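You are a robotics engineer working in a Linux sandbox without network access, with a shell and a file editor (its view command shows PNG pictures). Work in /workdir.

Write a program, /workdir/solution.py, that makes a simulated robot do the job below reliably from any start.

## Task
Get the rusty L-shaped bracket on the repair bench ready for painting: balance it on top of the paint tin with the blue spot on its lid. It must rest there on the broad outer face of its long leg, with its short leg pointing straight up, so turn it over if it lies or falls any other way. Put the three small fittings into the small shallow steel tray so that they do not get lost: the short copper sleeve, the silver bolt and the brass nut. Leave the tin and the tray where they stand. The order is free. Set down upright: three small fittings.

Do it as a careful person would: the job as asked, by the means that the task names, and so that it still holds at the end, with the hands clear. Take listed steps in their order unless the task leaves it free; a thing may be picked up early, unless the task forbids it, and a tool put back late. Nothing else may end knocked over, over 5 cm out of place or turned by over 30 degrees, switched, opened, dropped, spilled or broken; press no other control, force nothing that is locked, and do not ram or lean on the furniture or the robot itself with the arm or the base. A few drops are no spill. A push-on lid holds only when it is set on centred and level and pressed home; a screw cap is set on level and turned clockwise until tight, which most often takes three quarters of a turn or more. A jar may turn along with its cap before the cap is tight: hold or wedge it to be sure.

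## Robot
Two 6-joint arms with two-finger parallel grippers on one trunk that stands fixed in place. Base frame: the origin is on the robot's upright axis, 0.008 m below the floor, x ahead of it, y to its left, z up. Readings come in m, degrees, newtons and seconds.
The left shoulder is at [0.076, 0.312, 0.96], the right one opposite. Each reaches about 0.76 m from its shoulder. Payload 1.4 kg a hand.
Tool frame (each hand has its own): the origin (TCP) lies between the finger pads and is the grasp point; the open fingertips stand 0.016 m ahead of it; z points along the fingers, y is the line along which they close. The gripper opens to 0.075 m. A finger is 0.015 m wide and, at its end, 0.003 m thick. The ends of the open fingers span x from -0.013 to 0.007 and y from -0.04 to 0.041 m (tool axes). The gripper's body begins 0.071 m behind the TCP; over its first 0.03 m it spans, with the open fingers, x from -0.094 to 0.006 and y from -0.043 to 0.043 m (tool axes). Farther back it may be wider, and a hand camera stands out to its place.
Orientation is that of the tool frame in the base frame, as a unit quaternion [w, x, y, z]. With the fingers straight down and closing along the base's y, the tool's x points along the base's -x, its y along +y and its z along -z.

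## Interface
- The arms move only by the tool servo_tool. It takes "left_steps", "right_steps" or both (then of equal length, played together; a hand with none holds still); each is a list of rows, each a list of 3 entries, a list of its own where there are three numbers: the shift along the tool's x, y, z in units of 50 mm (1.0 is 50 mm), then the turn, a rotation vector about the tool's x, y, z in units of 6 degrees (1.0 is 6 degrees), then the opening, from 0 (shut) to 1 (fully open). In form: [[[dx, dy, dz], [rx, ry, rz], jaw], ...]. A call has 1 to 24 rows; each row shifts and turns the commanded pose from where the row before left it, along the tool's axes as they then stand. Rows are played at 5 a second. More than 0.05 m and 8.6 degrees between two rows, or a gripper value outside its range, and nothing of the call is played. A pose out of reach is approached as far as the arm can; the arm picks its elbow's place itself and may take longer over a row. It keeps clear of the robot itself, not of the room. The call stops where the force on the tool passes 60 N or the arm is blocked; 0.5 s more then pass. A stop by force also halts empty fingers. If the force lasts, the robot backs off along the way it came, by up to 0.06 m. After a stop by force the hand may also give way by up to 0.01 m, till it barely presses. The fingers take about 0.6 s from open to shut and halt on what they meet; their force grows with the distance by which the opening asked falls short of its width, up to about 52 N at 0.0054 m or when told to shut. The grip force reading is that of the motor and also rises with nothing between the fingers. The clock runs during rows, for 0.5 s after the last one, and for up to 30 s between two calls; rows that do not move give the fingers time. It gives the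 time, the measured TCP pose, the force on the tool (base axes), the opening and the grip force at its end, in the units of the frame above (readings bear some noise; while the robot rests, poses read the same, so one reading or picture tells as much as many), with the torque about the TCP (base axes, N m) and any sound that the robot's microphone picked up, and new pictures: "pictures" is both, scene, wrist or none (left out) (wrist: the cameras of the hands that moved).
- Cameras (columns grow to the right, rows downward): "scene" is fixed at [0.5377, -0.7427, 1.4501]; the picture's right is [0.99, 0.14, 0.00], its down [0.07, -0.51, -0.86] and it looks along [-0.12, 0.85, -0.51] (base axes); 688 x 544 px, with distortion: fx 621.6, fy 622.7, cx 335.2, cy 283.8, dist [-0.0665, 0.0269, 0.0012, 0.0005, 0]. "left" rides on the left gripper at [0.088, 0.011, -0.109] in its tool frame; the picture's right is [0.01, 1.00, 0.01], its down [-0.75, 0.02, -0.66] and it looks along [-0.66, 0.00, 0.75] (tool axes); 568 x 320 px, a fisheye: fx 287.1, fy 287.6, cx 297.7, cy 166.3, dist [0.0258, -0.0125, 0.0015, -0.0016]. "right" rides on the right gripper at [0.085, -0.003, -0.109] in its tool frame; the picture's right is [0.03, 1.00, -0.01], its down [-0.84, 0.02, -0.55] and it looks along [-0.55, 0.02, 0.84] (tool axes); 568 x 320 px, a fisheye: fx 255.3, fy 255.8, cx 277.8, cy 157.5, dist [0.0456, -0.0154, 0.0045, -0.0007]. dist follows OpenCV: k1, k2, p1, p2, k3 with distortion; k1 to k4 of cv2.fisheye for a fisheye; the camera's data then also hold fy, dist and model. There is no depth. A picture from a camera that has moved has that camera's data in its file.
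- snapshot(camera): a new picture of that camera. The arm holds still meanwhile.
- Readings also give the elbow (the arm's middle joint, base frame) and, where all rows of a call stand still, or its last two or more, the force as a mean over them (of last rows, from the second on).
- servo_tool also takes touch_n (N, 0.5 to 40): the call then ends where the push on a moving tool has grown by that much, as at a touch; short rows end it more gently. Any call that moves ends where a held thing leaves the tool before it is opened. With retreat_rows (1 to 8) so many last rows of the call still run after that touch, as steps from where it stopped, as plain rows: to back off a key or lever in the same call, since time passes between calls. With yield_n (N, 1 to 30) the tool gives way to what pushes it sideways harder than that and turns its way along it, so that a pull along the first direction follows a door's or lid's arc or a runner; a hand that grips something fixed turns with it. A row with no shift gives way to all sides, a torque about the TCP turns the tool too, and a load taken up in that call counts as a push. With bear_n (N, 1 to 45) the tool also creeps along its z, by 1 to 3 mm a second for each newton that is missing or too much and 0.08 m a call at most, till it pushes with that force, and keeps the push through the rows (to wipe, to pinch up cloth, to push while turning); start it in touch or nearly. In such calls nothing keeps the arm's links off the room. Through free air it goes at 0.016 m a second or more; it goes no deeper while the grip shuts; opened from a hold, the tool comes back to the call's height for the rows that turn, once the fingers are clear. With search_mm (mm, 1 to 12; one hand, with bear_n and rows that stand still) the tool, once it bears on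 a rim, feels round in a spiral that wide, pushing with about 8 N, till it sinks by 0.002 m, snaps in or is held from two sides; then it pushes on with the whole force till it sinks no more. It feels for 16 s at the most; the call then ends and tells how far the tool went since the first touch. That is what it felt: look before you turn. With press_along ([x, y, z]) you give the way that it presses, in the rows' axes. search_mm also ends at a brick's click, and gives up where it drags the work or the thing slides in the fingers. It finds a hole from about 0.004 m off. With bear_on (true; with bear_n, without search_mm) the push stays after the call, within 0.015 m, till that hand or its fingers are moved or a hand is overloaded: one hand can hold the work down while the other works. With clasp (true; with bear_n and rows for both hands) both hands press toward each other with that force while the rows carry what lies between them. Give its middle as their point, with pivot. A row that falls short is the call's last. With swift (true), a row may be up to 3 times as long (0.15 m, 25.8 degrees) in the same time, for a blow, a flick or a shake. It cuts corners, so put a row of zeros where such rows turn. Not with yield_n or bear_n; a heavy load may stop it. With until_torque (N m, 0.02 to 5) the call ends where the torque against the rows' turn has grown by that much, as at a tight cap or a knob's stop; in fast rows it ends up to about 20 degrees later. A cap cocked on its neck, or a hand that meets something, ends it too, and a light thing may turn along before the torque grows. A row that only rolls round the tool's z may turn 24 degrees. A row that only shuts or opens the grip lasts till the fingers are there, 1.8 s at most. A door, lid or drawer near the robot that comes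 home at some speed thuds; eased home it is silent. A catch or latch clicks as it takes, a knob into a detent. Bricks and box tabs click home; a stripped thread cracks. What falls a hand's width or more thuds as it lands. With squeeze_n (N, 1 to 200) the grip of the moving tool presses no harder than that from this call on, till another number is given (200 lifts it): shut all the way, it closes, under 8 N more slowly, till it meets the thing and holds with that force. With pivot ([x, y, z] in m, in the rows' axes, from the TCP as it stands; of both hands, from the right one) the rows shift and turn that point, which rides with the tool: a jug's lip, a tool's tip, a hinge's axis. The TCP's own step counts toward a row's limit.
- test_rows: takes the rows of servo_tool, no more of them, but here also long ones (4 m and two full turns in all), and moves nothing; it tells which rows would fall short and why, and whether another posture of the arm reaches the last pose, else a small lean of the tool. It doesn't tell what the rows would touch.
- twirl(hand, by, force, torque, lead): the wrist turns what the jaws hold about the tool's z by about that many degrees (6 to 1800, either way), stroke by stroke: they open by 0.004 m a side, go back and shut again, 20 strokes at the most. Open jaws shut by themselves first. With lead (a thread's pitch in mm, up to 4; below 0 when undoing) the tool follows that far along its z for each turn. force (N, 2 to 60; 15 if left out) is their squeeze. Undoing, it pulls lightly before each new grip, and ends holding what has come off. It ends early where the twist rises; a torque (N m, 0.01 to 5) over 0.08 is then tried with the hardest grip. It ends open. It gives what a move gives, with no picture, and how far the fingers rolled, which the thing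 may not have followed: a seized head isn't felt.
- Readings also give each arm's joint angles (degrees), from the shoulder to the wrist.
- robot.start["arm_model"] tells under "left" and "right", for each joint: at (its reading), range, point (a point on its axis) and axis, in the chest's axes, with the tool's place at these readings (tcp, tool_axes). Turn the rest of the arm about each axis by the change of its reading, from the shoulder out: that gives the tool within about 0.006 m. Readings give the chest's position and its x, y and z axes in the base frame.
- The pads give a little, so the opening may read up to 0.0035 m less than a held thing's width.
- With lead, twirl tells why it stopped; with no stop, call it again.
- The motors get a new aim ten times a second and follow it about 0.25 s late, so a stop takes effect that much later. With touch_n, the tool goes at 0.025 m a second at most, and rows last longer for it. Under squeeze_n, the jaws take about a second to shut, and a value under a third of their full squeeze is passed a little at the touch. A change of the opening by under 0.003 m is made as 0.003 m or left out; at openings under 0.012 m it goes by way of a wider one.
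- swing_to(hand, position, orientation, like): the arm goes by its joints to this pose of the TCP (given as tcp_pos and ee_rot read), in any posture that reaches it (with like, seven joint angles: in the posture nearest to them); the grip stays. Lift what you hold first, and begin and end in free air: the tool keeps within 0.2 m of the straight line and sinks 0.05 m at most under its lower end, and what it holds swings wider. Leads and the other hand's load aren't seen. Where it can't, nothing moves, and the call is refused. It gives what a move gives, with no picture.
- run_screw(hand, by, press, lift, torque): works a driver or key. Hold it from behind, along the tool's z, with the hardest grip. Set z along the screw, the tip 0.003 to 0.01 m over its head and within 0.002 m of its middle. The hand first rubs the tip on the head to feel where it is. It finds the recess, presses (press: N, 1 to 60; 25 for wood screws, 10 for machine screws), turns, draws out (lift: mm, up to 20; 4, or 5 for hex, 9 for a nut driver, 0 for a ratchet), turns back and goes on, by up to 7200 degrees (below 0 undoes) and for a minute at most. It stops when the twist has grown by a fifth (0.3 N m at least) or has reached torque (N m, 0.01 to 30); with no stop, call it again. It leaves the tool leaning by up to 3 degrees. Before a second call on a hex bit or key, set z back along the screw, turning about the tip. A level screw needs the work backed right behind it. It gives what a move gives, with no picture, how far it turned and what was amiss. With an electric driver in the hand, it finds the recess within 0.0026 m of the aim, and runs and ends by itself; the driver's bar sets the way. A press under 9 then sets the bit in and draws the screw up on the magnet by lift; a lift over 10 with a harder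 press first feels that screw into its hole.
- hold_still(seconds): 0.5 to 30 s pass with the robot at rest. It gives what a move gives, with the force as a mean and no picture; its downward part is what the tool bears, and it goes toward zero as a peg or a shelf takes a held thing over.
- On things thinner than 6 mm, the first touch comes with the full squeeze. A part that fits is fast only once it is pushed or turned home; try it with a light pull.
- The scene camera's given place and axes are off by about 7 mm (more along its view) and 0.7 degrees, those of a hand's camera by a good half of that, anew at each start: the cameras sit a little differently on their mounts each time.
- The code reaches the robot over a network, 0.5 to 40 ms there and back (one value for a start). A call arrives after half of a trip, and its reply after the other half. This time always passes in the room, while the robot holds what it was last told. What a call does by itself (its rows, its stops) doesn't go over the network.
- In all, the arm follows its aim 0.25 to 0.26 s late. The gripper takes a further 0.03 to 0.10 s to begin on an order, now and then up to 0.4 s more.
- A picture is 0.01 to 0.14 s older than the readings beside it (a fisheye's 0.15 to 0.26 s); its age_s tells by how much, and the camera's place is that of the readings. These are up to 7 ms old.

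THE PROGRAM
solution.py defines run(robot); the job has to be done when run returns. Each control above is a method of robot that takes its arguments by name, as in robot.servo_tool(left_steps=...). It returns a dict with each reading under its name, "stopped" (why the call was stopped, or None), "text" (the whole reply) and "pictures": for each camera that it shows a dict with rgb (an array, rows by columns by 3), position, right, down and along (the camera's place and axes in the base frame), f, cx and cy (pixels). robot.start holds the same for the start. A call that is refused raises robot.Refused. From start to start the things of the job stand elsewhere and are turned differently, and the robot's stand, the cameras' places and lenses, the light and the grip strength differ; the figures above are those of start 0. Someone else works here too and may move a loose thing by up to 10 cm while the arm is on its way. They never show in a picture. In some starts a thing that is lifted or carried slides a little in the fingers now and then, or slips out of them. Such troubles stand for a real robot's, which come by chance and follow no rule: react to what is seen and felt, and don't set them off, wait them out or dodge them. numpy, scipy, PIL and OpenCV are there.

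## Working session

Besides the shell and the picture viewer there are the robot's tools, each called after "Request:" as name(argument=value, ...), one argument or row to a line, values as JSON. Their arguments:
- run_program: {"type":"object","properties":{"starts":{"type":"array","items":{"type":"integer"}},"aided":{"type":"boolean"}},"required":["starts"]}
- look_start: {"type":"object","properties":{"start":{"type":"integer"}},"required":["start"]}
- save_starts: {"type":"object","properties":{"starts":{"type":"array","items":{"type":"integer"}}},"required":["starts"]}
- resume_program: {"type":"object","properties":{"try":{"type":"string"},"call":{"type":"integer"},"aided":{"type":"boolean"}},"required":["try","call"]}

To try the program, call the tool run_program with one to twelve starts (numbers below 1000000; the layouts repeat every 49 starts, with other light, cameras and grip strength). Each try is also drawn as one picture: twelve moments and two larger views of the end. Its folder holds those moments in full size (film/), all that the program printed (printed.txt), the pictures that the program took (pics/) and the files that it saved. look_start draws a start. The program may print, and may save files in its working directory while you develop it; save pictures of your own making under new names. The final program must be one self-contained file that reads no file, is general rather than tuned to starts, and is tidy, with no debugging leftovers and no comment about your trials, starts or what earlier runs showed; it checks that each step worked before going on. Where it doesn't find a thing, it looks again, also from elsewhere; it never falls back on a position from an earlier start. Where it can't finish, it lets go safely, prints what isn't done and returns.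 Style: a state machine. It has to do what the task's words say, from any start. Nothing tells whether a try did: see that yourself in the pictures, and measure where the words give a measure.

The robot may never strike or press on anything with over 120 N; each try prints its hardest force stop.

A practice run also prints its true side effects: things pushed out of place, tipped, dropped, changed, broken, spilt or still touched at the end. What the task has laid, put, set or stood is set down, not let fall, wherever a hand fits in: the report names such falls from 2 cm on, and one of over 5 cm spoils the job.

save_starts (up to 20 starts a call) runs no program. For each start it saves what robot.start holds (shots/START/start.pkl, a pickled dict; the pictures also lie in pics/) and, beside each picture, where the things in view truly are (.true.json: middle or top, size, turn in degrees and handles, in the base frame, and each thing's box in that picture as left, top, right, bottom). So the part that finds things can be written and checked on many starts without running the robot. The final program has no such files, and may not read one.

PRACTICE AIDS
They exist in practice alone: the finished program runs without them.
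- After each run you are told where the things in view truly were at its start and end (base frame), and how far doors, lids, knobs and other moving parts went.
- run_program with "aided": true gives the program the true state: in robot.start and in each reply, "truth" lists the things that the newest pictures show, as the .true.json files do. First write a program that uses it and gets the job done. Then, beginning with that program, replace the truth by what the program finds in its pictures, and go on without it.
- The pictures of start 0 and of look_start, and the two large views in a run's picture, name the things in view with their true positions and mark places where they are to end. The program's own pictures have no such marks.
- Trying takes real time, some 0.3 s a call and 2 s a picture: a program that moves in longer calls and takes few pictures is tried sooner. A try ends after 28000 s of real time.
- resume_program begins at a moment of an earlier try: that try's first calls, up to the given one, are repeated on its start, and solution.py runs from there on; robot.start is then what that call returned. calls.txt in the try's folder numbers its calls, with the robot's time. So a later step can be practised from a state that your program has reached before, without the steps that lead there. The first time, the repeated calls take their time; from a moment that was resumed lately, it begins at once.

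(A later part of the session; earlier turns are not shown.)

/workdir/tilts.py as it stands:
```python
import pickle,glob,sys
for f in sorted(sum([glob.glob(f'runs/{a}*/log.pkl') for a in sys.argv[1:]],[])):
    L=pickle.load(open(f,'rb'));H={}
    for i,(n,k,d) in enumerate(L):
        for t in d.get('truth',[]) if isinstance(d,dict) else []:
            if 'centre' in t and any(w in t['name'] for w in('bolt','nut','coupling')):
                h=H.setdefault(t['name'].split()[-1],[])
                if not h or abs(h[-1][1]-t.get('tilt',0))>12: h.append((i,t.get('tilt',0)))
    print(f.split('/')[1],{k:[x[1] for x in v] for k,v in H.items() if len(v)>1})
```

```bash
cd /workdir && cat src/a_head.py src/b_geometry.py src/f_shapes.py src/l_job.py
```

```text
"""Puts three small fittings into a steel tray and balances an L-shaped bracket on a paint tin.

The hand cameras survey the bench. Their pictures also correct the arms' pose readings. Each thing is
found by fitting its shape to the pictures, and is measured again from close by before it is taken.
A state machine (class Job) moves the things one by one and checks every step.

Lengths are in metres and angles in radians. Poses are 4 x 4 matrices in the robot's base frame.
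"""
import copy
import enum
import itertools
from collections import Counter
from contextlib import suppress
from dataclasses import dataclass, replace
from functools import cached_property, partial

import cv2
import numpy as np
from scipy import ndimage, sparse
from scipy.sparse.csgraph import connected_components
from scipy.spatial import ConvexHull
from scipy.spatial.transform import Rotation
from scipy.stats import qmc

MM = 1e-3
DEG = np.pi / 180
X, Y, Z = range(3)
UP = np.array([0, 0, 1.0])
FULL_OPENING = 75 * MM
# ---------------------------------------------------------------------------------------- geometry

def turn(axis, angle):
    """Rotation about a coordinate axis, for one angle or an array of them."""
    i, j = (axis + 1) % 3, (axis + 2) % 3
    matrix = np.zeros(np.shape(angle) + (3, 3))
    matrix[..., axis, axis] = 1
    matrix[..., i, i] = matrix[..., j, j] = np.cos(angle)
    matrix[..., j, i] = np.sin(angle)
    matrix[..., i, j] = -np.sin(angle)
    return matrix


def make_pose(rotation=np.eye(3), position=(0, 0, 0)):
    shape = np.broadcast_shapes(np.shape(rotation)[:-2], np.shape(position)[:-1])
    pose = np.zeros(shape + (4, 4))
    pose[..., :3, :3], pose[..., :3, 3], pose[..., 3, 3] = rotation, position, 1
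    return pose


def invert(pose):
    back = np.swapaxes(pose[..., :3, :3], -1, -2)
    return make_pose(back, -(back @ pose[..., :3, 3:])[..., 0])


def shifted(pose, shift):
    return make_pose(pose[..., :3, :3], pose[..., :3, 3] + shift)


def carry(pose, points):
    """Points (n x 3) given in a pose's frame, in the frame that the pose itself is given in."""
    return np.asarray(points) @ np.swapaxes(pose[..., :3, :3], -1, -2) + pose[..., None, :3, 3]


def length(vectors):
    return np.linalg.norm(vectors, axis=-1)


def unit(vectors):
    return vectors / np.maximum(length(vectors), 1e-12)[..., None]


def at_most(vector, limit):
    return unit(vector) * min(length(vector), limit)


def cross_matrix(vectors):
    return np.cross(np.eye(3), vectors[..., None, :])


def rotation_vector(matrix):
    return Rotation.from_matrix(matrix).as_rotvec()


def rotation_matrix(vector):
    return Rotation.from_rotvec(vector).as_matrix()


def difference(goal, pose):
    """The shift and the rotation vector that lead from a pose to the goal."""
    return (goal - pose)[:3, 3], rotation_vector(goal[:3, :3] @ pose[:3, :3].T)


def grid(*axes):
    """All combinations of the given values, one to a row."""
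    return np.stack(np.meshgrid(*axes, indexing="ij"), -1).reshape(-1, len(axes)).astype(float)


def batches(count, size=150):
    return [slice(first, first + size) for first in range(0, count, size)]


def ring(radius, count, height=0.0):
    angles = np.arange(count) * 2 * np.pi / count
    return np.c_[radius * np.cos(angles), radius * np.sin(angles), np.full(count, height)]


def prism(radius, count, bottom, top):
    return np.r_[ring(radius, count, bottom), ring(radius, count, top)]


class Solid:
    """A convex body, given by its corners."""

    def __init__(self, corners):
        self.corners = np.asarray(corners, float)
        self.planes = np.unique(ConvexHull(self.corners).equations.round(7), axis=0)
        self.low, self.high = self.corners.min(0), self.corners.max(0)

    def distance(self, points):
        """A lower bound of each point's distance from the body; negative inside."""
        return (points @ self.planes[:, :3].T + self.planes[:, 3]).max(-1)

    def hides(self, eye, points):
        """Whether the body cuts the line of sight from the eye to each point."""
        gap = eye @ self.planes[:, :3].T + self.planes[:, 3]
        rate = (points - eye) @ self.planes[:, :3].T + 1e-12
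        enters = np.where(rate < 0, -gap / rate, 0).max(-1)
        leaves = np.where(rate > 0, -gap / rate, 1).min(-1)
        return np.maximum(enters, 0) < np.minimum(leaves, 0.995)
# ------------------------------------------------------------------------------------------ shapes

def box(xs, ys, zs):
    return Solid(grid(xs, ys, zs) * MM)


def rounded_rectangle(long, wide, radius, height):
    arc = ring(radius, 16, height) @ turn(Z, np.pi / 16)
    return arc + np.sign(arc) * [long / 2 - radius, wide / 2 - radius, 0]


@dataclass(frozen=True, eq=False)
class Kind:
    """The shape of a thing in its own frame, in which it stands upright."""

    name: str
    parts: tuple                    # its convex parts
    finish: str = "any"             # its colour
    downs: tuple = ((0, 0, -1),)    # for each way of resting, upright first: the direction that points down
    repeat: float = 2 * np.pi       # the turn about its z after which it looks the same; 0 if it is round
    marks: tuple = ()               # (part, colour) of what it is known by, if not by its whole outline
    mouths: tuple = ()              # the ends of its bore
    hollow: tuple = ()              # its walls, if a hand may reach into it
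    varies: float = 0.02            # by what share its size may differ

    @cached_property
    def looks(self):
        return self.marks or [(part, self.finish) for part in self.parts] + [(mouth, "dark") for mouth in self.mouths]

    @cached_property
    def skin(self):
        """Points all over it, some millimetres apart."""
        points = np.concatenate([np.linspace(part.corners[:, None], part.corners[None], 25).reshape(-1, 3)
                                 for part in self.parts])
        return np.r_[self.corners, points[np.unique((points / (8 * MM)).round(), axis=0, return_index=True)[1]]]

    @cached_property
    def corners(self):
        return np.concatenate([part.corners for part in self.parts])

    @cached_property
    def radius(self):
        return length(self.corners).max()

    @cached_property
    def rests(self):
        """Its pose on a level top, for each way of resting."""
        planes = Solid(self.corners).planes
        faces = [planes[(planes[:, :3] @ down).argmax()] for down in self.downs]
        axes = [unit(np.cross(face[:3], [0, 0, -1]) + [0, 1e-9, 0]) for face in faces]
        return [make_pose(rotation_matrix(axis * np.arccos(np.clip(-face[Z], -1, 1))), [0, 0, -face[3]])
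                for face, axis in zip(faces, axes)]


ALONG_X = turn(Y, -np.pi / 2) @ turn(X, np.pi / 2)
FLAT_OR_ON_EDGE = ((0, 0, -1), (0, -1, 0))
SLEEVE = Kind("copper sleeve", (Solid(prism(11.6, 20, -12.2, 12.2) * MM),), "copper", FLAT_OR_ON_EDGE, 0,
              mouths=tuple(Solid(prism(10.3, 20, 0.99 * end, end) * MM) for end in (-12.2, 12.2)), varies=0.13)
NUT = Kind("brass nut", (Solid(prism(11.8, 6, -4.8, 4.8) * MM),), "brass", FLAT_OR_ON_EDGE, np.pi / 3,
           mouths=tuple(Solid(prism(5.9, 6, 0.99 * end, end) * MM) for end in (-4.8, 4.8)), varies=0.13)
BOLT = Kind("silver bolt", (Solid(prism(8.4, 6, -27, -21) @ ALONG_X * MM),
                            Solid(prism(4.4, 16, -21, 27) @ ALONG_X * MM)), "steel")
BRACKET = Kind("rusty bracket", (box([-80, 80], [-15, 15], [0, 5]), box([-80, -75], [-15, 15], [0, 60])), "rust",
               ((0, 0, -1), (0, -1, 0), (0, 1, 0), (-1, 0, 0), (0.35, 0, 1)))
TIN_BODY = Solid(prism(53, 40, -61, 61) * MM)
TIN = Kind("paint tin", (TIN_BODY,), "blue", repeat=0,
           marks=((Solid(prism(26.5, 32, 60.9, 61) * MM), "blue"), (TIN_BODY, "any")))
TRAY = Kind("steel tray", (Solid(np.r_[rounded_rectangle(104, 70, 7, 0), rounded_rectangle(111, 77, 10, 13.5)] * MM),),
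            "steel", repeat=np.pi, varies=0.06,
            marks=((Solid(np.r_[rounded_rectangle(111, 77, 10, 12), rounded_rectangle(111, 77, 10, 13)] * MM), "steel"),),
            hollow=(box([-55, -49], [-38, 38], [0, 13.5]), box([49, 55], [-38, 38], [0, 13.5]),
                    box([-55, 55], [-38, -32], [0, 13.5]), box([-55, 55], [32, 38], [0, 13.5])))
CARDS = Kind("card stand", (Solid(prism(82, 16, 0, 32) * MM), Solid(prism(70, 16, 0, 100) * MM)))
FITTINGS = (BOLT, NUT, SLEEVE)
LOOSE = (TIN, TRAY, BRACKET, SLEEVE, NUT, BOLT)
GOAL = {BRACKET: TIN, **dict.fromkeys(FITTINGS, TRAY)}
TRAY_FLOOR = 4 * MM
TIN_LID = 61 * MM
BRACKET_BALANCE = -12 * MM  # along the long leg, between its middle and the centre of mass

# The machines that are fixed to the bench, in the bench's frame: its origin lies under the paint shaker's
# green button, x points into the shaker and y along the bench.
MACHINES = Kind("machines", (
    box([5, 270], [-60, 201], [0, 322]), box([-6, 10], [-68, 201], [88, 322]),      # shaker and its door
    box([8, 50], [-87, 228], [0, 12]), box([-46, 0], [165, 191], [150, 260]),       # its feet and handle
    Solid((prism(17, 16, -5, 10)[:, ::-1] + [0, 0, 50]) * MM),  # its button
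    box([25, 200], [322, 535], [0, 212]), box([3, 30], [353, 387], [143, 172]),     # shredder and switch
    box([16, 180], [-385, -165], [0, 75]), box([25, 170], [-375, -175], [70, 140]),  # cleaner and basket
    box([-2, 20], [-350, -310], [20, 60]),                                          # its button
    Solid((prism(79, 16, -25, 20) @ turn(X, -np.pi / 2) + [-104, -685, 150]) * MM),  # wire wheel
    box([-26, -16], [-714, -656], [65, 238]), box([-135, -16], [-714, -656], [228, 238]),  # its guard
    box([-180, -28], [-890, -705], [0, 8]), box([-180, -28], [-885, -722], [0, 95]),  # its foot
    box([-168, -40], [-885, -712], [88, 214]), box([-202, -178], [-845, -819], [30, 62]),  # its motor and switch
    box([130, 400], [-1500, 1500], [380, 1000]), box([270, 400], [-1500, 1500], [0, 1000]),  # drawers, wall
    box([-360, 300], [700, 1500], [0, 300])))                                       # the next table's jars
UNSEEN = Kind("things not yet found", (box([-350, 120], [-1020, 660], [0, 125]),))
WORK_AREA = np.array([[-340, -780], [130, 570]]) * MM
BENCH_TOP = box([-345, 120], [-1020, 660], [-1000, 1000])


@dataclass(frozen=True, eq=False)
class Thing:
    kind: Kind
    pose: np.ndarray
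    size: float = 1.0
    score: float = 0.0      # how well the pictures show it there
    seen: float = 0.0       # the share of its outline that was in view

    @property
    def position(self):
        return self.pose[:3, 3]

    @property
    def rest(self):
        """The number of the way of resting that its pose is nearest to."""
        return int(np.argmax([rest[Z, :3] @ self.pose[Z, :3] for rest in self.kind.rests]))

    @property
    def tilt(self):
        """How far it leans from that way of resting."""
        return np.arccos(min(self.kind.rests[self.rest][Z, :3] @ self.pose[Z, :3], 1))

    @property
    def settled(self):
        """The thing after it has rocked into the nearest way of resting."""
        rest = self.kind.rests[self.rest]
        axis = np.cross(self.pose[:3, :3] @ rest[Z, :3], UP)
        rotation = rotation_matrix(unit(axis) * np.arcsin(min(length(axis), 1))) @ self.pose[:3, :3]
        return replace(self, pose=make_pose(rotation, [*self.position[:2], self.foot + rest[Z, 3] * self.size]))

    @property
    def corners(self):
        return self.outward(self.kind.corners)

    @property
    def foot(self):
        return self.corners[:, Z].min()

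    def outward(self, points):
        return carry(self.pose, np.multiply(points, self.size))

    def inward(self, points):
        return (points - self.position) @ self.pose[:3, :3] / self.size

    def hides(self, eye, points):
        return np.any([part.hides(self.inward(eye), self.inward(points)) for part in self.kind.hollow or self.kind.parts], 0)

    def gap(self, centres, radii, most=40 * MM):
        """Its least distance from each set of balls, as far as that is under the given one."""
        local = self.inward(centres).astype(np.float32)
        radii = np.broadcast_to(radii, local.shape[:-1])
        least = np.full(radii.shape, most)
        low, high = local.min(-2), local.max(-2)
        for part in self.kind.hollow or self.kind.parts:
            near = np.maximum(low - part.high, part.low - high).max(-1) < most + radii.max(-1)
            least[near] = np.minimum(least[near], part.distance(local[near]) * self.size - radii[near])
        return least.min(-1)
# ----------------------------------------------------------------------------------- state machine

class State(enum.Enum):
    START = enum.auto()
    SURVEY = enum.auto()
    FIND = enum.auto()
    INSPECT = enum.auto()
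    CHOOSE = enum.auto()
    APPROACH = enum.auto()
    GRIP = enum.auto()
    PRESS = enum.auto()
    DRAG = enum.auto()
    LIFT = enum.auto()
    CARRY = enum.auto()
    REPLAN = enum.auto()
    SET_DOWN = enum.auto()
    RELEASE = enum.auto()
    RECOVER = enum.auto()
    CHECK = enum.auto()
    FINISH = enum.auto()
    DONE = enum.auto()


class Job:
    """Each state has a method of the same name, which does one step, checks it and returns the next state."""

    MOST_SETBACKS = 25
    MOST_TRIES = 14
    MOST_REPLANS = 4

    def __init__(self, robot):
        self.robot = robot
        self.world = World(robot)
        self.things = self.world.things
        self.finder = Finder(self.world)
        self.planner = Planner(self.world)
        self.plan = None        # the transfer under way
        self.visit = None       # set while the hand is down among the things
        self.target = None      # the pose that the hand is making for
        self.trouble = None
        self.sweeps = [(-35, 0, 30), (-70, 60, 85), (-50, -15, 45)]
        self.tries = Counter()
        self.fallen = set()     # the things that have slipped and not been set down since
        self.setbacks = self.replans = self.checks = 0

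    def run(self):
        state = State.START
        while state is not State.DONE:
            note(state.name)
            try:
                state = getattr(self, state.name.lower())()
            except (Trouble, self.robot.Refused) as trouble:
                print(f"{state.name}: {trouble}")
                note("TROUBLE", trouble)
                self.trouble = trouble
                self.setbacks += 1
                state = State.RECOVER

    def start(self):
        for arm in self.world.arms:
            raised = shifted(arm.pose, max(1.02 - arm.pose[Z, 3], 0) * UP)
            arm.follow([*arm.linkage.inverse(np.linspace(arm.pose, raised, 4)), self.world.home(arm)])
            arm.anchor_aim()
        return State.SURVEY

    def survey(self):
        """Looks round from above. The hands stay high till the bench and the tall things on it are found."""
        if not self.sweeps:
            return State.FINISH
        self.world.sweep(self.sweeps.pop(0))
        if not self.finder.locate_bench(tolerance=30):
            return State.SURVEY
        self.finder.look_for(TIN)
        self.finder.locate_bench(tolerance=6)
        for kind in LOOSE:
            self.finder.find(kind)
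        self.finder.find_cards()
        return State.INSPECT if TIN in self.things and (CARDS in self.things or len(self.sweeps) < 2) else State.SURVEY

    def find(self):
        kind = self.finder.missing[0]
        self.finder.look_for(kind)
        self.finder.find(kind)
        return State.INSPECT

    def inspect(self):
        if self.finder.missing:
            return State.FIND
        for kind in LOOSE:
            if kind in self.finder.unsure:
                self.finder.inspect(kind)
                return State.INSPECT
        return State.CHOOSE

    def is_done(self, kind):
        if kind is not BRACKET:
            thing = self.things.get(kind)
            return thing is not None and self.world.within_tray(thing.corners) and thing.rest == 0 and thing.tilt < 5 * DEG
        if BRACKET not in self.things or TIN not in self.things:
            return False
        bracket, tin = self.things[BRACKET], self.things[TIN]
        off_centre = length(bracket.outward([[BRACKET_BALANCE, 0, 0]]) - tin.outward([TIN_LID * UP]))[0]
        return bracket.rest == 0 and off_centre < 30 * MM

    def undone(self):
        return [kind for kind in (*FITTINGS, BRACKET) if not self.is_done(kind)]

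    def choose(self):
        waiting = [self.things[kind] for kind in (*FITTINGS, BRACKET)
                   if (kind in self.fallen or not self.is_done(kind))
                   and kind in self.things and GOAL[kind] in self.things and self.tries[kind] < self.MOST_TRIES]
        self.plan = self.planner.next_transfer(waiting)
        if self.plan is None:
            return State.FINISH if self.checks >= (3 if self.undone() else 1) else State.CHECK
        note("plan", self.plan.thing.kind.name, self.plan.thing.rest, "drag" if self.plan.dragged else self.plan.support.kind.name, self.plan.arm.side, round(self.plan.cost, 1), "w", round(self.plan.width / MM), [((self.plan.arm.linkage.inverse(v.tool) / DEG).round(), round(v.opening / MM), round(v.tool[Z, Y], 2)) for v in (self.plan.take, self.plan.put)])
        self.tries[self.plan.thing.kind] += 1
        self.checks = self.replans = 0
        return State.APPROACH

    def look_from(self, visit):
        """Brings the hand in front of a place, and checks in a picture that nothing there has moved."""
        arm, self.target = self.plan.arm, visit.tool
        self.world.travel(arm, arm.linkage.inverse(visit.outside))
        arm.settle(visit.outside)
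        view = self.world.photograph(arm)
        if arm.load is not None:
            self.check_load(view)
        moved = self.finder.review([view], visit.tool[:3, 3])
        if moved:
            raise Trouble(f"the {moved[0].name} is not where it was")

    def approach(self):
        plan = self.plan
        self.world.park(self.world.other(plan.arm))
        plan.arm.set_jaws(plan.take.opening)
        self.look_from(plan.take)
        thing = self.things[plan.thing.kind]
        plan.take.tool, plan.thing = shifted(plan.take.tool, thing.position - plan.thing.position), thing
        return State.GRIP if plan.width else State.PRESS

    def grip(self):
        plan, arm, take, kind = self.plan, self.plan.arm, self.plan.take, self.plan.thing.kind
        self.visit = take
        self.finder.doubt(kind)
        # Jaws that close on a slant come lower as they narrow.
        spare, slant = take.opening - plan.width, abs(take.tool[Z, Y])
        short = arm.feel_towards(shifted(take.tool, slant * spare / 2 * UP), -take.back)
        while slant > 0.1 and spare > 5 * MM and short < 5 * MM:
            spare = max(spare - 12 * MM, 5 * MM)
            arm.set_jaws(plan.width + spare)
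            short = arm.feel_towards(shifted(take.tool, slant * spare / 2 * UP), -UP, beyond=2 * MM)
        note("arrived", round(short / MM, 1), (take.tool - arm.pose)[:3, 3] / MM, rotation_vector((invert(take.tool) @ arm.pose)[:3, :3]) / DEG)
        if short > 5 * MM:
            raise Trouble(f"the hand was held up on its way to the {kind.name}")
        for squeeze in (20, 200) if kind is BRACKET else (35,):
            arm.set_jaws(0, squeeze_n=squeeze)
        note("shut", arm.opening, round(plan.width, 4), arm.reply[arm.side + "_grasp_force"])
        if not self.fingers_hold():
            raise Trouble(f"the fingers did not meet the {kind.name} as they should")
        miss = (invert(take.tool) @ arm.pose)[:3, 3] * [1, 0, 1]
        plan.thing = replace(plan.thing, pose=take.tool @ invert(plan.put.tool) @ plan.placed.pose)
        arm.load = replace(plan.thing, pose=shifted(invert(take.tool) @ plan.thing.pose, -miss))
        del self.things[kind]
        self.finder.unsure.discard(kind)
        return State.DRAG if plan.dragged else State.LIFT

    def fingers_hold(self):
        opening, width = self.plan.arm.opening, self.plan.width
        return max(0 if self.plan.dragged else 0.9 * width - 4 * MM, MM) < opening < 1.1 * width + 3 * MM

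    def check_load(self, view):
        arm = self.plan.arm
        if not self.fingers_hold():
            raise Slipped(f"the {arm.load.kind.name} is not in the fingers")
        arm.load = self.finder.in_hand(arm, view)

    def lower(self, visit):
        """Goes in over a place and then down till the hand is held up; returns how far above the place that is."""
        arm, self.visit = self.plan.arm, visit
        short = arm.feel_towards(shifted(visit.tool, HOVER * UP), -visit.back)
        short = short + HOVER if short > 3 * MM else arm.feel_towards(visit.tool, -UP, beyond=10 * MM)
        note("down", round(short / MM, 1), (visit.tool - arm.pose)[:3, 3] / MM, arm.reply[arm.side + "_ft_force"])
        return short

    def press(self):
        arm, take, kind = self.plan.arm, self.plan.take, self.plan.thing.kind
        self.finder.doubt(kind)
        if self.lower(take) > 9 * MM:
            raise Trouble(f"the hand was held up on its way to the {kind.name}")
        arm.feel_towards(shifted(take.tool, -BEARING * UP), -UP)
        return State.DRAG

    def drag(self):
        plan, arm = self.plan, self.plan.arm
        plan.put.tool = shifted(plan.take.tool, (plan.put.tool - plan.take.tool)[:3, 3] * [1, 1, 0])
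        self.visit = plan.put
        arm.tried.append(arm.joints)
        bearing = 0.0 if plan.width else -BEARING * UP
        arm.glide(shifted(plan.take.tool, bearing), shifted(plan.put.tool, bearing), pace=0.12)
        if arm.load is not None:
            arm.feel_towards(plan.put.tool, -UP, beyond=2 * MM)
        arm.relax()
        return State.RELEASE

    def lift(self):
        """A thing that slides far on the way up is put back, to be taken anew."""
        arm = self.plan.arm
        taken = arm.load
        self.draw_back()
        self.check_load(self.world.photograph(arm))
        if length((arm.load.pose @ invert(taken.pose))[:3, 3]) > 12 * MM:
            self.replans = self.MOST_REPLANS
            self.turn_back()
        return State.CARRY

    def turn_back(self):
        plan = self.plan
        plan.put, plan.placed, plan.support = copy.copy(plan.take), plan.thing, self.things[MACHINES]

    def draw_back(self):
        visit, self.visit = self.visit, None
        if visit is not None:
            self.plan.arm.glide(shifted(visit.tool, (self.plan.arm.pose - visit.tool)[:3, 3]), visit.outside)

    def carry(self):
        plan = self.plan
        self.look_from(plan.put)
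        support = self.things[plan.support.kind]
        plan.placed = replace(plan.placed, pose=shifted(plan.placed.pose, support.position - plan.support.position))
        plan.support = support
        arriving = replace(plan.placed, pose=plan.put.tool @ plan.arm.load.pose)
        if length(arriving.corners - plan.placed.corners).max() > 6 * MM and self.replans < self.MOST_REPLANS:
            return State.REPLAN
        plan.put.tool = shifted(plan.put.tool, plan.placed.position - arriving.position)
        return State.SET_DOWN

    def replan(self):
        """Finds a new place for the thing as it now lies in the fingers: its goal, else the bench, else where it was."""
        plan, arm, held = self.plan, self.plan.arm, self.plan.arm.held
        grip = {arm: (arm.pose[None], np.array([plan.width]), np.zeros(1))}
        self.replans += 1
        new = None
        if not self.finder.unsure:
            new = self.planner.best_to_goal(held, grip) if self.replans < self.MOST_REPLANS - 1 else None
            for rest in range(len(held.kind.rests)):
                new = new or next(self.planner.to_bench(held, [rest], arm.linkage.base, grip), None)
        if new is None:
            self.turn_back()
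        else:
            plan.put, plan.placed, plan.support = new.put, new.placed, new.support
        note("replan", new is not None, plan.support.kind.name, plan.placed.rest)
        return State.CARRY

    def set_down(self):
        arm = self.plan.arm
        if self.lower(self.plan.put) > (15 if arm.load.kind is BRACKET else 7) * MM and self.replans < self.MOST_REPLANS:
            raise Trouble(f"the {arm.load.kind.name} met something on its way down")
        arm.relax()
        return State.RELEASE

    def release(self):
        plan, arm, kind = self.plan, self.plan.arm, self.plan.thing.kind
        arm.load, self.things[kind] = None, plan.placed.settled
        if not plan.dragged:
            self.finder.last_at_rest[kind] = self.things[kind]
            self.fallen.discard(kind)
        self.finder.doubt(kind)
        self.open_and_draw_back()
        self.target = None
        return State.INSPECT

    def open_and_draw_back(self):
        if self.visit is None:
            return
        arm = self.plan.arm
        spare = self.visit.opening - arm.opening
        if spare > 9 * MM:
            # The fingers come off the ground before they open wide, or they would drag the tray along.
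            arm.set_jaws(arm.opening + 6 * MM)
            arm.feel_towards(shifted(arm.pose, (2 * MM + abs(self.visit.tool[Z, Y]) * spare / 2) * UP), UP)
        arm.set_jaws(self.visit.opening)
        self.draw_back()

    def recover(self):
        """Backs the hand away. With a thing in it, a new place is sought; without, things are looked at again."""
        if self.setbacks > self.MOST_SETBACKS:
            return State.FINISH
        if not self.finder.searches:
            return State.SURVEY if self.world.views else State.START
        if self.target is not None:
            self.plan.arm.tried.append(self.plan.arm.linkage.inverse(self.target))
            self.target = None
        if self.plan is not None and self.plan.arm.load is not None:
            arm = self.plan.arm
            if self.fingers_hold() and not isinstance(self.trouble, Slipped):
                self.draw_back()
                return State.REPLAN
            self.fallen.add(arm.load.kind)
            self.finder.lose(arm.held)
            arm.load = None
        self.open_and_draw_back()
        return State.INSPECT

    def check(self):
        """A last look at the tray and at the tin, and at whatever seems not to be done."""
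        self.checks += 1
        self.finder.unsure.update(kind for kind in self.undone() if kind in self.things)
        for kind in (TIN, TRAY):
            if kind in self.things:
                self.finder.review(self.finder.look_at(self.things[kind], 1), self.things[kind].position)
        return State.INSPECT

    def let_go(self):
        """Lowers what is still held till it rests on something, and opens the hand."""
        arm = self.plan and self.plan.arm
        if arm and arm.load is not None:
            with suppress(Trouble):
                arm.feel_towards(shifted(arm.pose, (self.world.height - arm.held.foot) * UP), -UP, beyond=5 * MM)
            arm.relax()
            arm.load, self.visit = None, Visit(arm.pose, UP, self.plan.width + 16 * MM)
        self.open_and_draw_back()

    def finish(self):
        """Takes the hands clear and tells what is not done."""
        for step in [self.let_go] + [partial(self.world.park, arm) for arm in self.world.arms]:
            with suppress(Trouble, self.robot.Refused):
                step()
        for kind in self.undone():
            print(f"Not done: the {kind.name} does not rest upright {'on' if kind is BRACKET else 'in'} the {GOAL[kind].name}.")
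        if not self.undone():
            print("Done: the bracket rests on the tin and the fittings are in the tray.")
        return State.DONE


def run(robot):
    Job(robot).run()
```

```bash
cd /workdir && cat src/j_finder.py src/i_world.py; python tilts.py 026; cat fault.py
```

```text
# ----------------------------------------------------------------------------------------- finding

class Finder:
    """Keeps track of where the loose things are."""

    CONVINCING = {TIN: 0.45, TRAY: 0.5, BRACKET: 0.43, SLEEVE: 0.45, NUT: 0.42, BOLT: 0.3}
    MOST_SEARCHES = 5

    def __init__(self, world):
        self.world = world
        self.since = dict.fromkeys(LOOSE, 0)    # for each thing, the first picture since it last moved
        self.unsure = set()                     # the things that need a close look
        self.last_seen = {}
        self.last_at_rest = {}                  # each thing as it was last measured or set down
        self.searches = Counter()
        self.alarms = {}                        # where each thing was when a picture last failed to show it

    def views(self, kind):
        return self.world.views[self.since[kind]:]

    def screens(self, kind):
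        return self.world.apart_from(kind, UNSEEN, CARDS) + [arm.held for arm in self.world.arms if arm.load]

    def doubt(self, kind):
        """The thing may have moved: the pictures so far no longer count for it."""
        self.since[kind] = len(self.world.views)
        self.unsure.add(kind)

    @property
    def missing(self):
        return [kind for kind in LOOSE if kind not in self.world.things and self.searches[kind] < self.MOST_SEARCHES]

    def locate_bench(self, tolerance):
        """Finds the bench's height and frame in all pictures so far; tells whether it could."""
        world = self.world
        for arm in world.arms:
            arm.hand.find_fingertips([view.rgb for view in world.views if view.hand is arm.hand])
        world.calibration.adjust(tolerance)
        world.calibration.adjust(6)
        rough = locate_machines(world.views, world.arms[0].linkage.base[Z] - 0.06, play=0.08)
        if rough is None:
            return False
        world.calibration.find_height(rough.position[Z] + 4 * MM)
        world.calibration.adjust(4)
        machines = locate_machines(world.views, world.height)
        if machines is not None:
            world.things[MACHINES] = machines
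            for view in world.views:
                view.compare_with_wood(world.bench_points(15 * MM))
        return machines is not None

    def look_over(self, points, earlier, turns):
        """Pictures from high enough to pass over whatever may stand on the bench."""
        world = self.world
        for arm in world.arms:
            world.park(arm)
        world.things[UNSEEN] = replace(world.things[MACHINES], kind=UNSEEN)
        try:
            first = len(world.views)
            for arms in turns:
                world.look(points, earlier + world.views[first:], arms)
        finally:
            del world.things[UNSEEN]

    def look_for(self, kind):
        """Looks round the place where the thing was lost; failing that, over the whole bench."""
        world = self.world
        if kind in self.last_seen:
            points = world.bench_points(0.03)
            points = points[length((points - self.last_seen.pop(kind).position)[:, :2]) < 0.13 + kind.radius]
            if len(points):
                return self.look_over(points, self.views(kind), [world.arms] * 3)
        return self.look_over(world.bench_points(0.06), self.views(kind), [[arm] for arm in world.arms for _ in range(4)])

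    def places(self, kind, near=None):
        """Where a thing may rest. For each top: how to search it, a frame on it, and two corners in that frame."""
        things = self.world.things
        tops = [(colour_merits, things[MACHINES].pose, *WORK_AREA)]
        if kind in FITTINGS and TRAY in things:
            inside = TRAY.parts[0].high[:2] - 12 * MM
            tops.append((edge_merits, shifted(things[TRAY].pose, TRAY_FLOOR * UP), -inside, inside))
        if kind is BRACKET and TIN in things:
            inside = TIN_BODY.high[:2] + 20 * MM
            tops.append((colour_merits, shifted(things[TIN].pose, TIN_LID * things[TIN].size * UP), -inside, inside))
        for merits, frame, low, high in tops:
            if near is not None:
                centre, reach = carry(invert(frame), [near.position])[0, :2], 12 * MM + 0.6 * kind.radius
                low, high = np.maximum(low, centre - reach), np.minimum(high, centre + reach)
            if (low < high).all() and (near is None or abs(frame[Z, 3] - near.foot) < 20 * MM):
                yield merits, frame, low, high

    def merit(self, thing):
        """How likely a pose is, by the pictures and by the room that there is for it."""
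        def has_room(share):
            return fits_among(replace(thing, size=share * thing.size), thing.pose[None], self.screens(thing.kind))[0]

        room = 1.0 if has_room(1) else 0.85 * (thing.kind in FITTINGS and has_room(0.6))
        if thing.kind in FITTINGS and self.world.within_tray(thing.position):
            room *= thing.foot > self.world.things[TRAY].position[Z] + TRAY_FLOOR / 2
        return room * thing.score * (0.93 if thing.rest else 1) * min(0.5 + thing.seen, 1)

    def candidates(self, kind, near=None):
        """The poses in which the thing may rest, the likeliest first."""
        found = [thing for place in self.places(kind, near)
                 for thing in search(kind, self.views(kind), self.screens(kind), *place)]
        return sorted((thing for thing in found if self.merit(thing) > 0), key=self.merit, reverse=True)

    def find(self, kind):
        self.searches[kind] += 1
        found = self.candidates(kind)
        note("find", kind.name, [(round(t.score, 2), t.rest, t.position) for t in found[:3]])
        if found and found[0].score > 0.6 * self.CONVINCING[kind]:
            self.world.things[kind] = found[0]
            self.unsure.add(kind)

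    def find_cards(self):
        """The card stand is kept at the shredder's end of the bench."""
        points = self.world.bench_points(15 * MM)
        points = points[self.world.things[MACHINES].inward(points)[:, Y] > 0.2]
        cards = locate_cards(self.world.views, self.world.apart_from(MACHINES, CARDS), points)
        if cards is not None:
            self.world.things[CARDS] = cards

    def look_at(self, thing, count):
        points = thing.corners if thing.kind is not TIN else thing.corners[thing.kind.corners[:, Z] > 0] + 3 * MM * UP
        first = len(self.world.views)
        for _ in range(count):
            self.world.look(points, self.world.views[first:])
        return self.world.views[first:]

    def inspect(self, kind):
        """Measures a thing in new pictures from close by. If they do not show it, it counts as lost."""
        things = self.world.things
        fresh = self.look_at(things[kind], 2)
        expected = things.pop(kind)
        self.unsure.discard(kind)
        self.review(fresh, expected.position)
        fits = [fit(thing, fresh, self.screens(kind), level_spread(kind, 3 * MM, size=0.03))
                for thing in [expected.settled, *self.candidates(kind, expected)[:3]]]
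        merits = [self.merit(thing) * (1.1 if thing is fits[0] else 1) for thing in fits]
        found = fits[np.argmax(merits)]
        if kind in FITTINGS and self.world.within_tray(found.position):
            found = self.flat_or_propped(found, fresh)
        note("inspect", kind.name, [(round(t.score, 2), t.rest) for t in fits], [(round(t.seen, 2), round(t.size, 3), t.position, (t.position - expected.position) / MM, round(t.tilt / DEG)) for t in [found]])
        if max(merits) > 0 and found.score > self.CONVINCING[kind]:
            things[kind] = self.last_at_rest[kind] = self.right_way_round(found)
            self.searches[kind] = 0
            self.world.lost.pop(kind, None)
        elif expected.score > self.CONVINCING[kind]:
            self.lose(expected)
            self.since[kind] -= len(fresh)
            self.world.lost.setdefault(kind, expected)

    def flat_or_propped(self, flat, views):
        """A fitting in the tray may lean on the rim or on another fitting; returns the pose that the pictures favour."""
        kind, floor = flat.kind, self.world.things[TRAY].position[Z] + TRAY_FLOOR
        best, needed = flat, flat.score + (0.06 if self.world.within_tray(flat.corners) else -0.03)
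        for lean in np.outer([-19, -11, 11, 19], [0, DEG, 0]) if kind is BOLT else ring(22 * DEG, 6):
            thing = replace(flat, pose=flat.pose @ make_pose(rotation_matrix(lean)))
            thing = replace(thing, pose=shifted(thing.pose, (floor - thing.foot) * UP))
            for shift in (5 * MM, 2 * MM):
                thing = fit(thing, views, self.screens(kind), level_spread(kind, shift))
            if thing.score > needed:
                best, needed = thing, thing.score
        return best

    def right_way_round(self, thing):
        """The two ends of a sleeve or nut look alike. Its top falls away from where it stood."""
        before = self.last_at_rest.get(thing.kind)
        if before is None or not thing.kind.mouths or thing.rest == 0:
            return thing
        top = before.pose[:3, Z] if before.rest else (thing.position - before.position) * [1, 1, 0]
        return thing if top @ thing.pose[:3, Z] > 0 else replace(thing, pose=thing.pose @ make_pose(turn(Y, np.pi)))

    def lose(self, thing):
        """The thing is gone from this pose, but is likely to lie nearby."""
        self.world.things.pop(thing.kind, None)
        self.last_seen[thing.kind] = thing
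        self.since[thing.kind] = len(self.world.views)

    def confirm(self, kind, views):
        """Tells whether the pictures agree with the thing's place, and refines that place by them."""
        expected = self.world.things[kind]
        thing = fit(expected, views, self.screens(kind), level_spread(kind, 2.5 * MM) * [1, 1, 1, 1, 1, 0.3, 1])
        note("confirm", kind.name, round(thing.score, 2), round(expected.score, 2), round(thing.seen, 2), (thing.position - expected.position) / MM)
        if thing.seen < 0.4:
            return True
        # A picture tells little about a shift along its line of sight.
        sights = unit(thing.position - np.array([view.eye for view in views]))
        shift = (np.eye(3) - sights.T @ sights / len(views)) @ (thing.position - expected.position)
        if thing.score < min(thing.seen + 0.1, 0.85) * self.CONVINCING[kind] or length(shift) > 5 * MM + 0.05 * kind.radius:
            looked_into = kind in self.alarms and length(self.alarms[kind] - expected.position) < 5 * MM
            self.alarms[kind] = expected.position
            return looked_into
        if thing.seen > 0.6 and thing.score > 0.5 and length(views[0].eye - thing.position) < 0.25:
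            self.world.things[kind] = replace(expected, pose=shifted(expected.pose, shift * [0.8, 0.8, 0]))
        return True

    def review(self, views, place):
        """Checks the things round a place in the newest pictures; returns those that seem to have moved."""
        known = [self.world.things[kind] for kind in LOOSE if kind in self.world.things and kind not in self.unsure]
        moved = [thing.kind for thing in known if length(thing.position - place) < 0.16 and not self.confirm(thing.kind, views)]
        for kind in moved:
            self.doubt(kind)
        return moved

    def in_hand(self, arm, view):
        """The thing in the fingers: as it was taken, unless the picture clearly shows that it has slid."""
        give = np.array([MM, MM, MM, 2 * DEG, 2 * DEG, 2 * DEG, 0])
        slide = give * [4, 1, 4, 1, 6, 1, 1]
        axes, radius = view.tool[:3, :3], arm.load.kind.radius
        expected = replace(arm.load, pose=view.tool @ arm.load.pose)
        steady = fit(expected, [view], [], give, axes)
        slid = max((fit(replace(expected, pose=shifted(expected.pose, -share * radius * UP)), [view], [], slide, axes)
                    for share in (0, 0.1, 0.2, 0.3)), key=lambda thing: thing.score)
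        note("in hand", arm.load.kind.name, round(steady.score, 2), round(slid.score, 2), round(slid.seen, 2), (slid.position - expected.position) @ view.tool[:3, :3] / MM, rotation_vector(slid.pose[:3, :3] @ expected.pose[:3, :3].T) @ view.tool[:3, :3] / DEG)
        if arm.load.kind in FITTINGS:
            # So small a thing shows neither a turn nor a shift along the line of sight. It can only have sunk.
            sight = unit(expected.position - view.eye)
            across = UP - sight[Z] * sight
            rise = (slid.position - expected.position) @ across / (across @ across + 0.1)
            slid = replace(slid, pose=shifted(expected.pose, min(rise, 0) * UP))
        if slid.score > max(steady.score + 0.2, 0.6) and length(slid.corners - expected.corners).max() > 4 * MM + 0.08 * radius:
            return replace(slid, pose=invert(view.tool) @ slid.pose)
        return arm.load
# ------------------------------------------------------------------------------------------- world

class World:
    """What is known of the bench and the things on it, and how to move and look among them."""

    def __init__(self, robot):
        self.arms = [Arm(robot, side) for side in ("left", "right")]
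        self.calibration = Calibration([arm.hand for arm in self.arms])
        self.views = self.calibration.views
        self.things = {}
        self.lost = {}      # things that pictures no longer show; the arms keep clear of their places all the same
        self.random = np.random.default_rng(0)

    @property
    def height(self):
        return self.calibration.height

    def other(self, arm):
        return self.arms[1 - self.arms.index(arm)]

    def apart_from(self, *kinds):
        return [thing for thing in self.things.values() if thing.kind not in kinds]

    def within_tray(self, points):
        tray = self.things.get(TRAY)
        return tray is not None and (np.abs(tray.inward(points)[..., :2]) < TRAY.parts[0].high[:2] - 2 * MM).all()

    def in_tray(self, kind):
        return kind in self.things and self.within_tray(self.things[kind].position)

    def gaps(self, arm, joints, opening, load=None, things=None):
        """For each set of joint angles: the least distance from the things, and that from the bench top."""
        opening = np.broadcast_to(opening, len(joints))
        gaps = [self.some_gaps(arm, joints[some], opening[some], load, things) for some in batches(len(joints))]
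        return np.concatenate([np.zeros((2, 0)), *gaps], 1)

    def some_gaps(self, arm, joints, opening, load, things):
        centres, radii = arm.balls(joints, opening)
        if load is not None:
            skin = load.outward(load.kind.skin)
            centres = np.concatenate([carry(arm.linkage.forward(joints), skin), centres], -2)
            radii = np.r_[np.zeros(len(skin)), radii]
        things = [*self.things.values(), *self.lost.values()] if things is None else things
        theirs, their_radii = self.other(arm).balls(self.other(arm).joints, FULL_OPENING)
        theirs = theirs[their_radii > 0.03]
        apart = length(centres[:, ::-3, None] - theirs) - radii[::-3, None] - 0.11
        own_base = length(centres[:, :-15, :2] - arm.linkage.base[:2]) - radii[:-15] - 0.075
        gaps = [thing.gap(centres, radii) for thing in things] + [apart.min((1, 2)), own_base.min(1)]
        return np.min(gaps, 0), (centres[..., Z] - radii).min(-1) - self.height

    def clearance(self, arm, joints):
        return np.minimum(*self.gaps(arm, np.array(joints), max(arm.opening, arm.jaws), arm.load))

    def way_out(self, arm, joints, steps):
        """Joint angles that lead from a tight place to a roomier one."""
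        way = [joints]
        for _ in range(steps):
            tries = way[-1] + self.random.normal(size=(100, 6)) * [2, 3, 5, 6, 6, 12] * DEG
            tries = np.r_[[way[-1]], tries[arm.margin(tries) > 0]]
            room = self.clearance(arm, np.linspace(way[-1], tries, 6).reshape(-1, 6)).reshape(6, -1)
            way.append(tries[np.argmax(np.where(room.min(0) > room[0, 0] - 0.5 * MM, room[-1], -np.inf))])
        return way

    def detour(self, arm, start, goal, wanted):
        """A clear way: straight, or by way of places above and nearer to the shoulder."""
        def lifted(joints, up, back):
            pose = shifted(arm.linkage.forward(joints), turn(Z, joints[0]) @ [-back, 0, up])
            error = joints - arm.as_read(joints)
            return np.clip(arm.linkage.inverse(pose), Linkage.LOWEST + error, Linkage.HIGHEST + error)

        ends = self.clearance(arm, [start, goal])
        lifts = grid([0, 0.04, 0.09, 0.15, 0.22], [0, 0.07, 0.16, 0.28])
        for leave, arrive in sorted(itertools.product(lifts, repeat=2), key=np.sum):
            corners = [start, lifted(start, *leave), lifted(goal, *arrive), goal]
            path = np.concatenate([np.linspace(a, b, 2 + int(np.abs((b - a) * [1, 1, 1, 0.5, 0.5, 0.4]).max() / (2 * DEG)))
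                                   for a, b in zip(corners, corners[1:])])
            from_ends = length(arm.linkage.forward(path)[:, None, :3, 3] - arm.linkage.forward([start, goal])[:, :3, 3])
            needed = np.minimum((ends - 2 * MM + wanted * from_ends / 0.13).min(1), wanted)
            if all((self.clearance(arm, path[k::4]) >= needed[k::4]).all() for k in range(4)):
                return corners[1:3]
        return None

    def route(self, arm, goal):
        for steps, wanted in ((0, 20 * MM), (4, 20 * MM), (0, 8 * MM), (6, 8 * MM)):
            leaving, arriving = (self.way_out(arm, end, steps) for end in (arm.joints, goal))
            between = self.detour(arm, leaving[-1], arriving[-1], wanted)
            if between is not None:
                return leaving[1:] + between + arriving[::-1]
        return None

    def travel(self, arm, goal):
        route = self.route(arm, goal)
        if route is None:
            raise Trouble(f"no clear way for the {arm.side} arm")
        arm.follow(route, pace=1.0 if arm.load is None else 0.7)
        if not arm.aim_is_exact:
            arm.anchor_aim()

    def home(self, arm):
        outward = 35 * DEG * np.sign(arm.linkage.base[Y])
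        return arm.linkage.inverse(arm.posture(outward, 0.28, 1.11, 28 * DEG))

    def park(self, arm):
        if MACHINES in self.things and np.abs(arm.joints - self.home(arm)).max() > 5 * DEG:
            self.travel(arm, self.home(arm))

    def photograph(self, arm):
        """Takes a picture and refines the calibration by it. The known things follow the older pictures."""
        view = arm.picture()
        before, height = np.array([old.pose for old in self.views]), self.height
        self.calibration.add(view)
        if MACHINES in self.things:
            self.calibration.adjust()
            arm.slack = view.slack.copy()
            moves = np.array([old.pose for old in self.views[:-1]]) @ invert(before)
            for kind, thing in self.things.items():
                move = np.average(moves, 0, length(before[:, :3, 3] - thing.position) ** -2)
                position = np.r_[(move @ thing.pose)[:2, 3], thing.position[Z] + self.height - height]
                self.things[kind] = replace(thing, pose=make_pose(turn(Z, move[Y, X]) @ thing.pose[:3, :3], position))
            view.compare_with_wood(self.bench_points(15 * MM))
        return view

    def bench_points(self, spacing):
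        """Points all over the free part of the bench."""
        machines = self.things[MACHINES]
        points = machines.outward(grid(*[np.arange(WORK_AREA[0, k], WORK_AREA[1, k], spacing) for k in (X, Y)], [2 * MM]))
        return points[machines.gap(points[:, None], 0.0) > 0]

    def sweep(self, azimuths):
        """Pictures from well above the bench and close to the shoulders, where nothing can be in the way."""
        for arm in self.arms:
            self.park(arm)
        for arm in self.arms:
            side = np.sign(arm.linkage.base[Y])
            middle = np.median(azimuths)
            for azimuth, roll in [(middle - 10, 75), (middle - 10, -75)] + [(azimuth, 0) for azimuth in azimuths]:
                pose = arm.posture(side * azimuth * DEG, 0.29, 1.12, 32 * DEG, side * roll * DEG)
                arm.follow([arm.linkage.inverse(pose)])
                self.photograph(arm)
            arm.follow([self.home(arm)])

    def sharpness(self, hand, cameras, opening, points, hidden_by):
        """How finely cameras at the given poses show the points from above, in pixels a millimetre."""
        sight = points - cameras[:, None, :3, 3]
        pixels = hand.lens.project(sight @ cameras[:, :3, :3])
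        clear = ramp(ndimage.distance_transform_edt(np.pad(hand.open_view(opening), 1))[1:-1, 1:-1], 5, 25)
        fine = sample(clear, pixels) * np.sqrt(np.maximum(-unit(sight)[..., Z], 0)) * 0.27 / np.maximum(length(sight), 0.15)
        for k, camera in enumerate(cameras):
            for thing in hidden_by:
                fine[k] *= ~thing.hides(camera[:3, 3], points)
        return fine

    def look(self, points, earlier=(), arms=None):
        """Takes the picture that adds most to what the earlier views show of the points."""
        screens = [self.things[kind] for kind in (MACHINES, TIN) if kind in self.things]
        known = [(self.sharpness(view.hand, view.pose[None], view.opening, points, screens)[0], unit(points - view.eye))
                 for view in earlier]

        def gain(arm, joints, hidden_by):
            cameras = arm.linkage.forward(joints) @ arm.hand.mount
            directions = unit(points - cameras[:, None, :3, 3])
            before = sum(fine ** 2 * (0.3 + np.exp(8 * ((directions * old).sum(-1) - 1))) for fine, old in known)
            fine = self.sharpness(arm.hand, cameras, arm.opening, points, hidden_by)
            return np.log1p(fine ** 2 / (0.1 + before)).mean(1) / (1 + 0.06 * length(joints - arm.joints))

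        choices = []
        lowest = 0.165 if UNSEEN in self.things else 0.04
        for arm in arms or self.arms:
            targets = self.random.choice(points, 1500) - arm.linkage.base
            aside, short, height, pitch, roll, yaw = self.random.uniform(
                [-25 * DEG, -0.03, lowest, -5 * DEG, -112 * DEG, -25 * DEG],
                [25 * DEG, 0.32, lowest + 0.12, 60 * DEG, 112 * DEG, 25 * DEG], (len(targets), 6)).T
            joints = arm.linkage.inverse(arm.posture(np.arctan2(targets[:, Y], targets[:, X]) + aside,
                                                     length(targets[:, :2]) - short, self.height + height, pitch, roll, yaw))
            joints = joints[arm.margin(joints) > 2 * DEG]
            joints = joints[np.argsort(-gain(arm, joints, []))[:150]]
            joints = joints[np.minimum(*self.gaps(arm, joints, arm.opening, arm.load)) > 25 * MM][:25]
            choices += zip(gain(arm, joints, screens), [arm] * len(joints), joints)
        for worth, arm, joints in sorted(choices, key=lambda choice: -choice[0])[:5]:
            if worth > 0:
                self.park(self.other(arm))
                if self.route(arm, joints) is not None:
                    self.travel(arm, joints)
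                    return self.photograph(arm)
        return None
026_start49 {'bolt': [4, 28, 5], 'coupling': [0, 90, 135, 177]}
026_start51 {'coupling': [0, 180]}
026_start52 {'coupling': [0, 90, 156, 180]}
026_start54 {'coupling': [0, 90, 155, 180]}
026_start56 {'coupling': [0, 90, 25, 0]}
026_start58 {}
026_start59 {}

# ---- practice only: lets go of things on the way, to try the recovery
_FAULTS = [BRACKET, SLEEVE]; _carry = Job.carry
def _c2(s):
    arm = s.plan.arm
    if arm.load.kind in _FAULTS:
        _FAULTS.remove(arm.load.kind); rnd = np.random.default_rng(int(abs(arm.pose[0, 3]) * 1e6))
        route = [arm.joints, *s.world.route(arm, arm.linkage.inverse(s.plan.put.outside))]
        fine = np.concatenate([np.linspace(a, b, 2 + int(length(b - a) / .05)) for a, b in zip(route, route[1:])])
        arm.follow(fine[:max(2, int(len(fine) * rnd.uniform(.15, 1)))], .7); note("FAULT", arm.load.kind.name, arm.held.position, round((arm.held.foot - s.world.height) / MM))
        arm.set_jaws(arm.opening + 10 * MM); raise Slipped("let go")
    return _carry(s)
Job.carry = _c2
```

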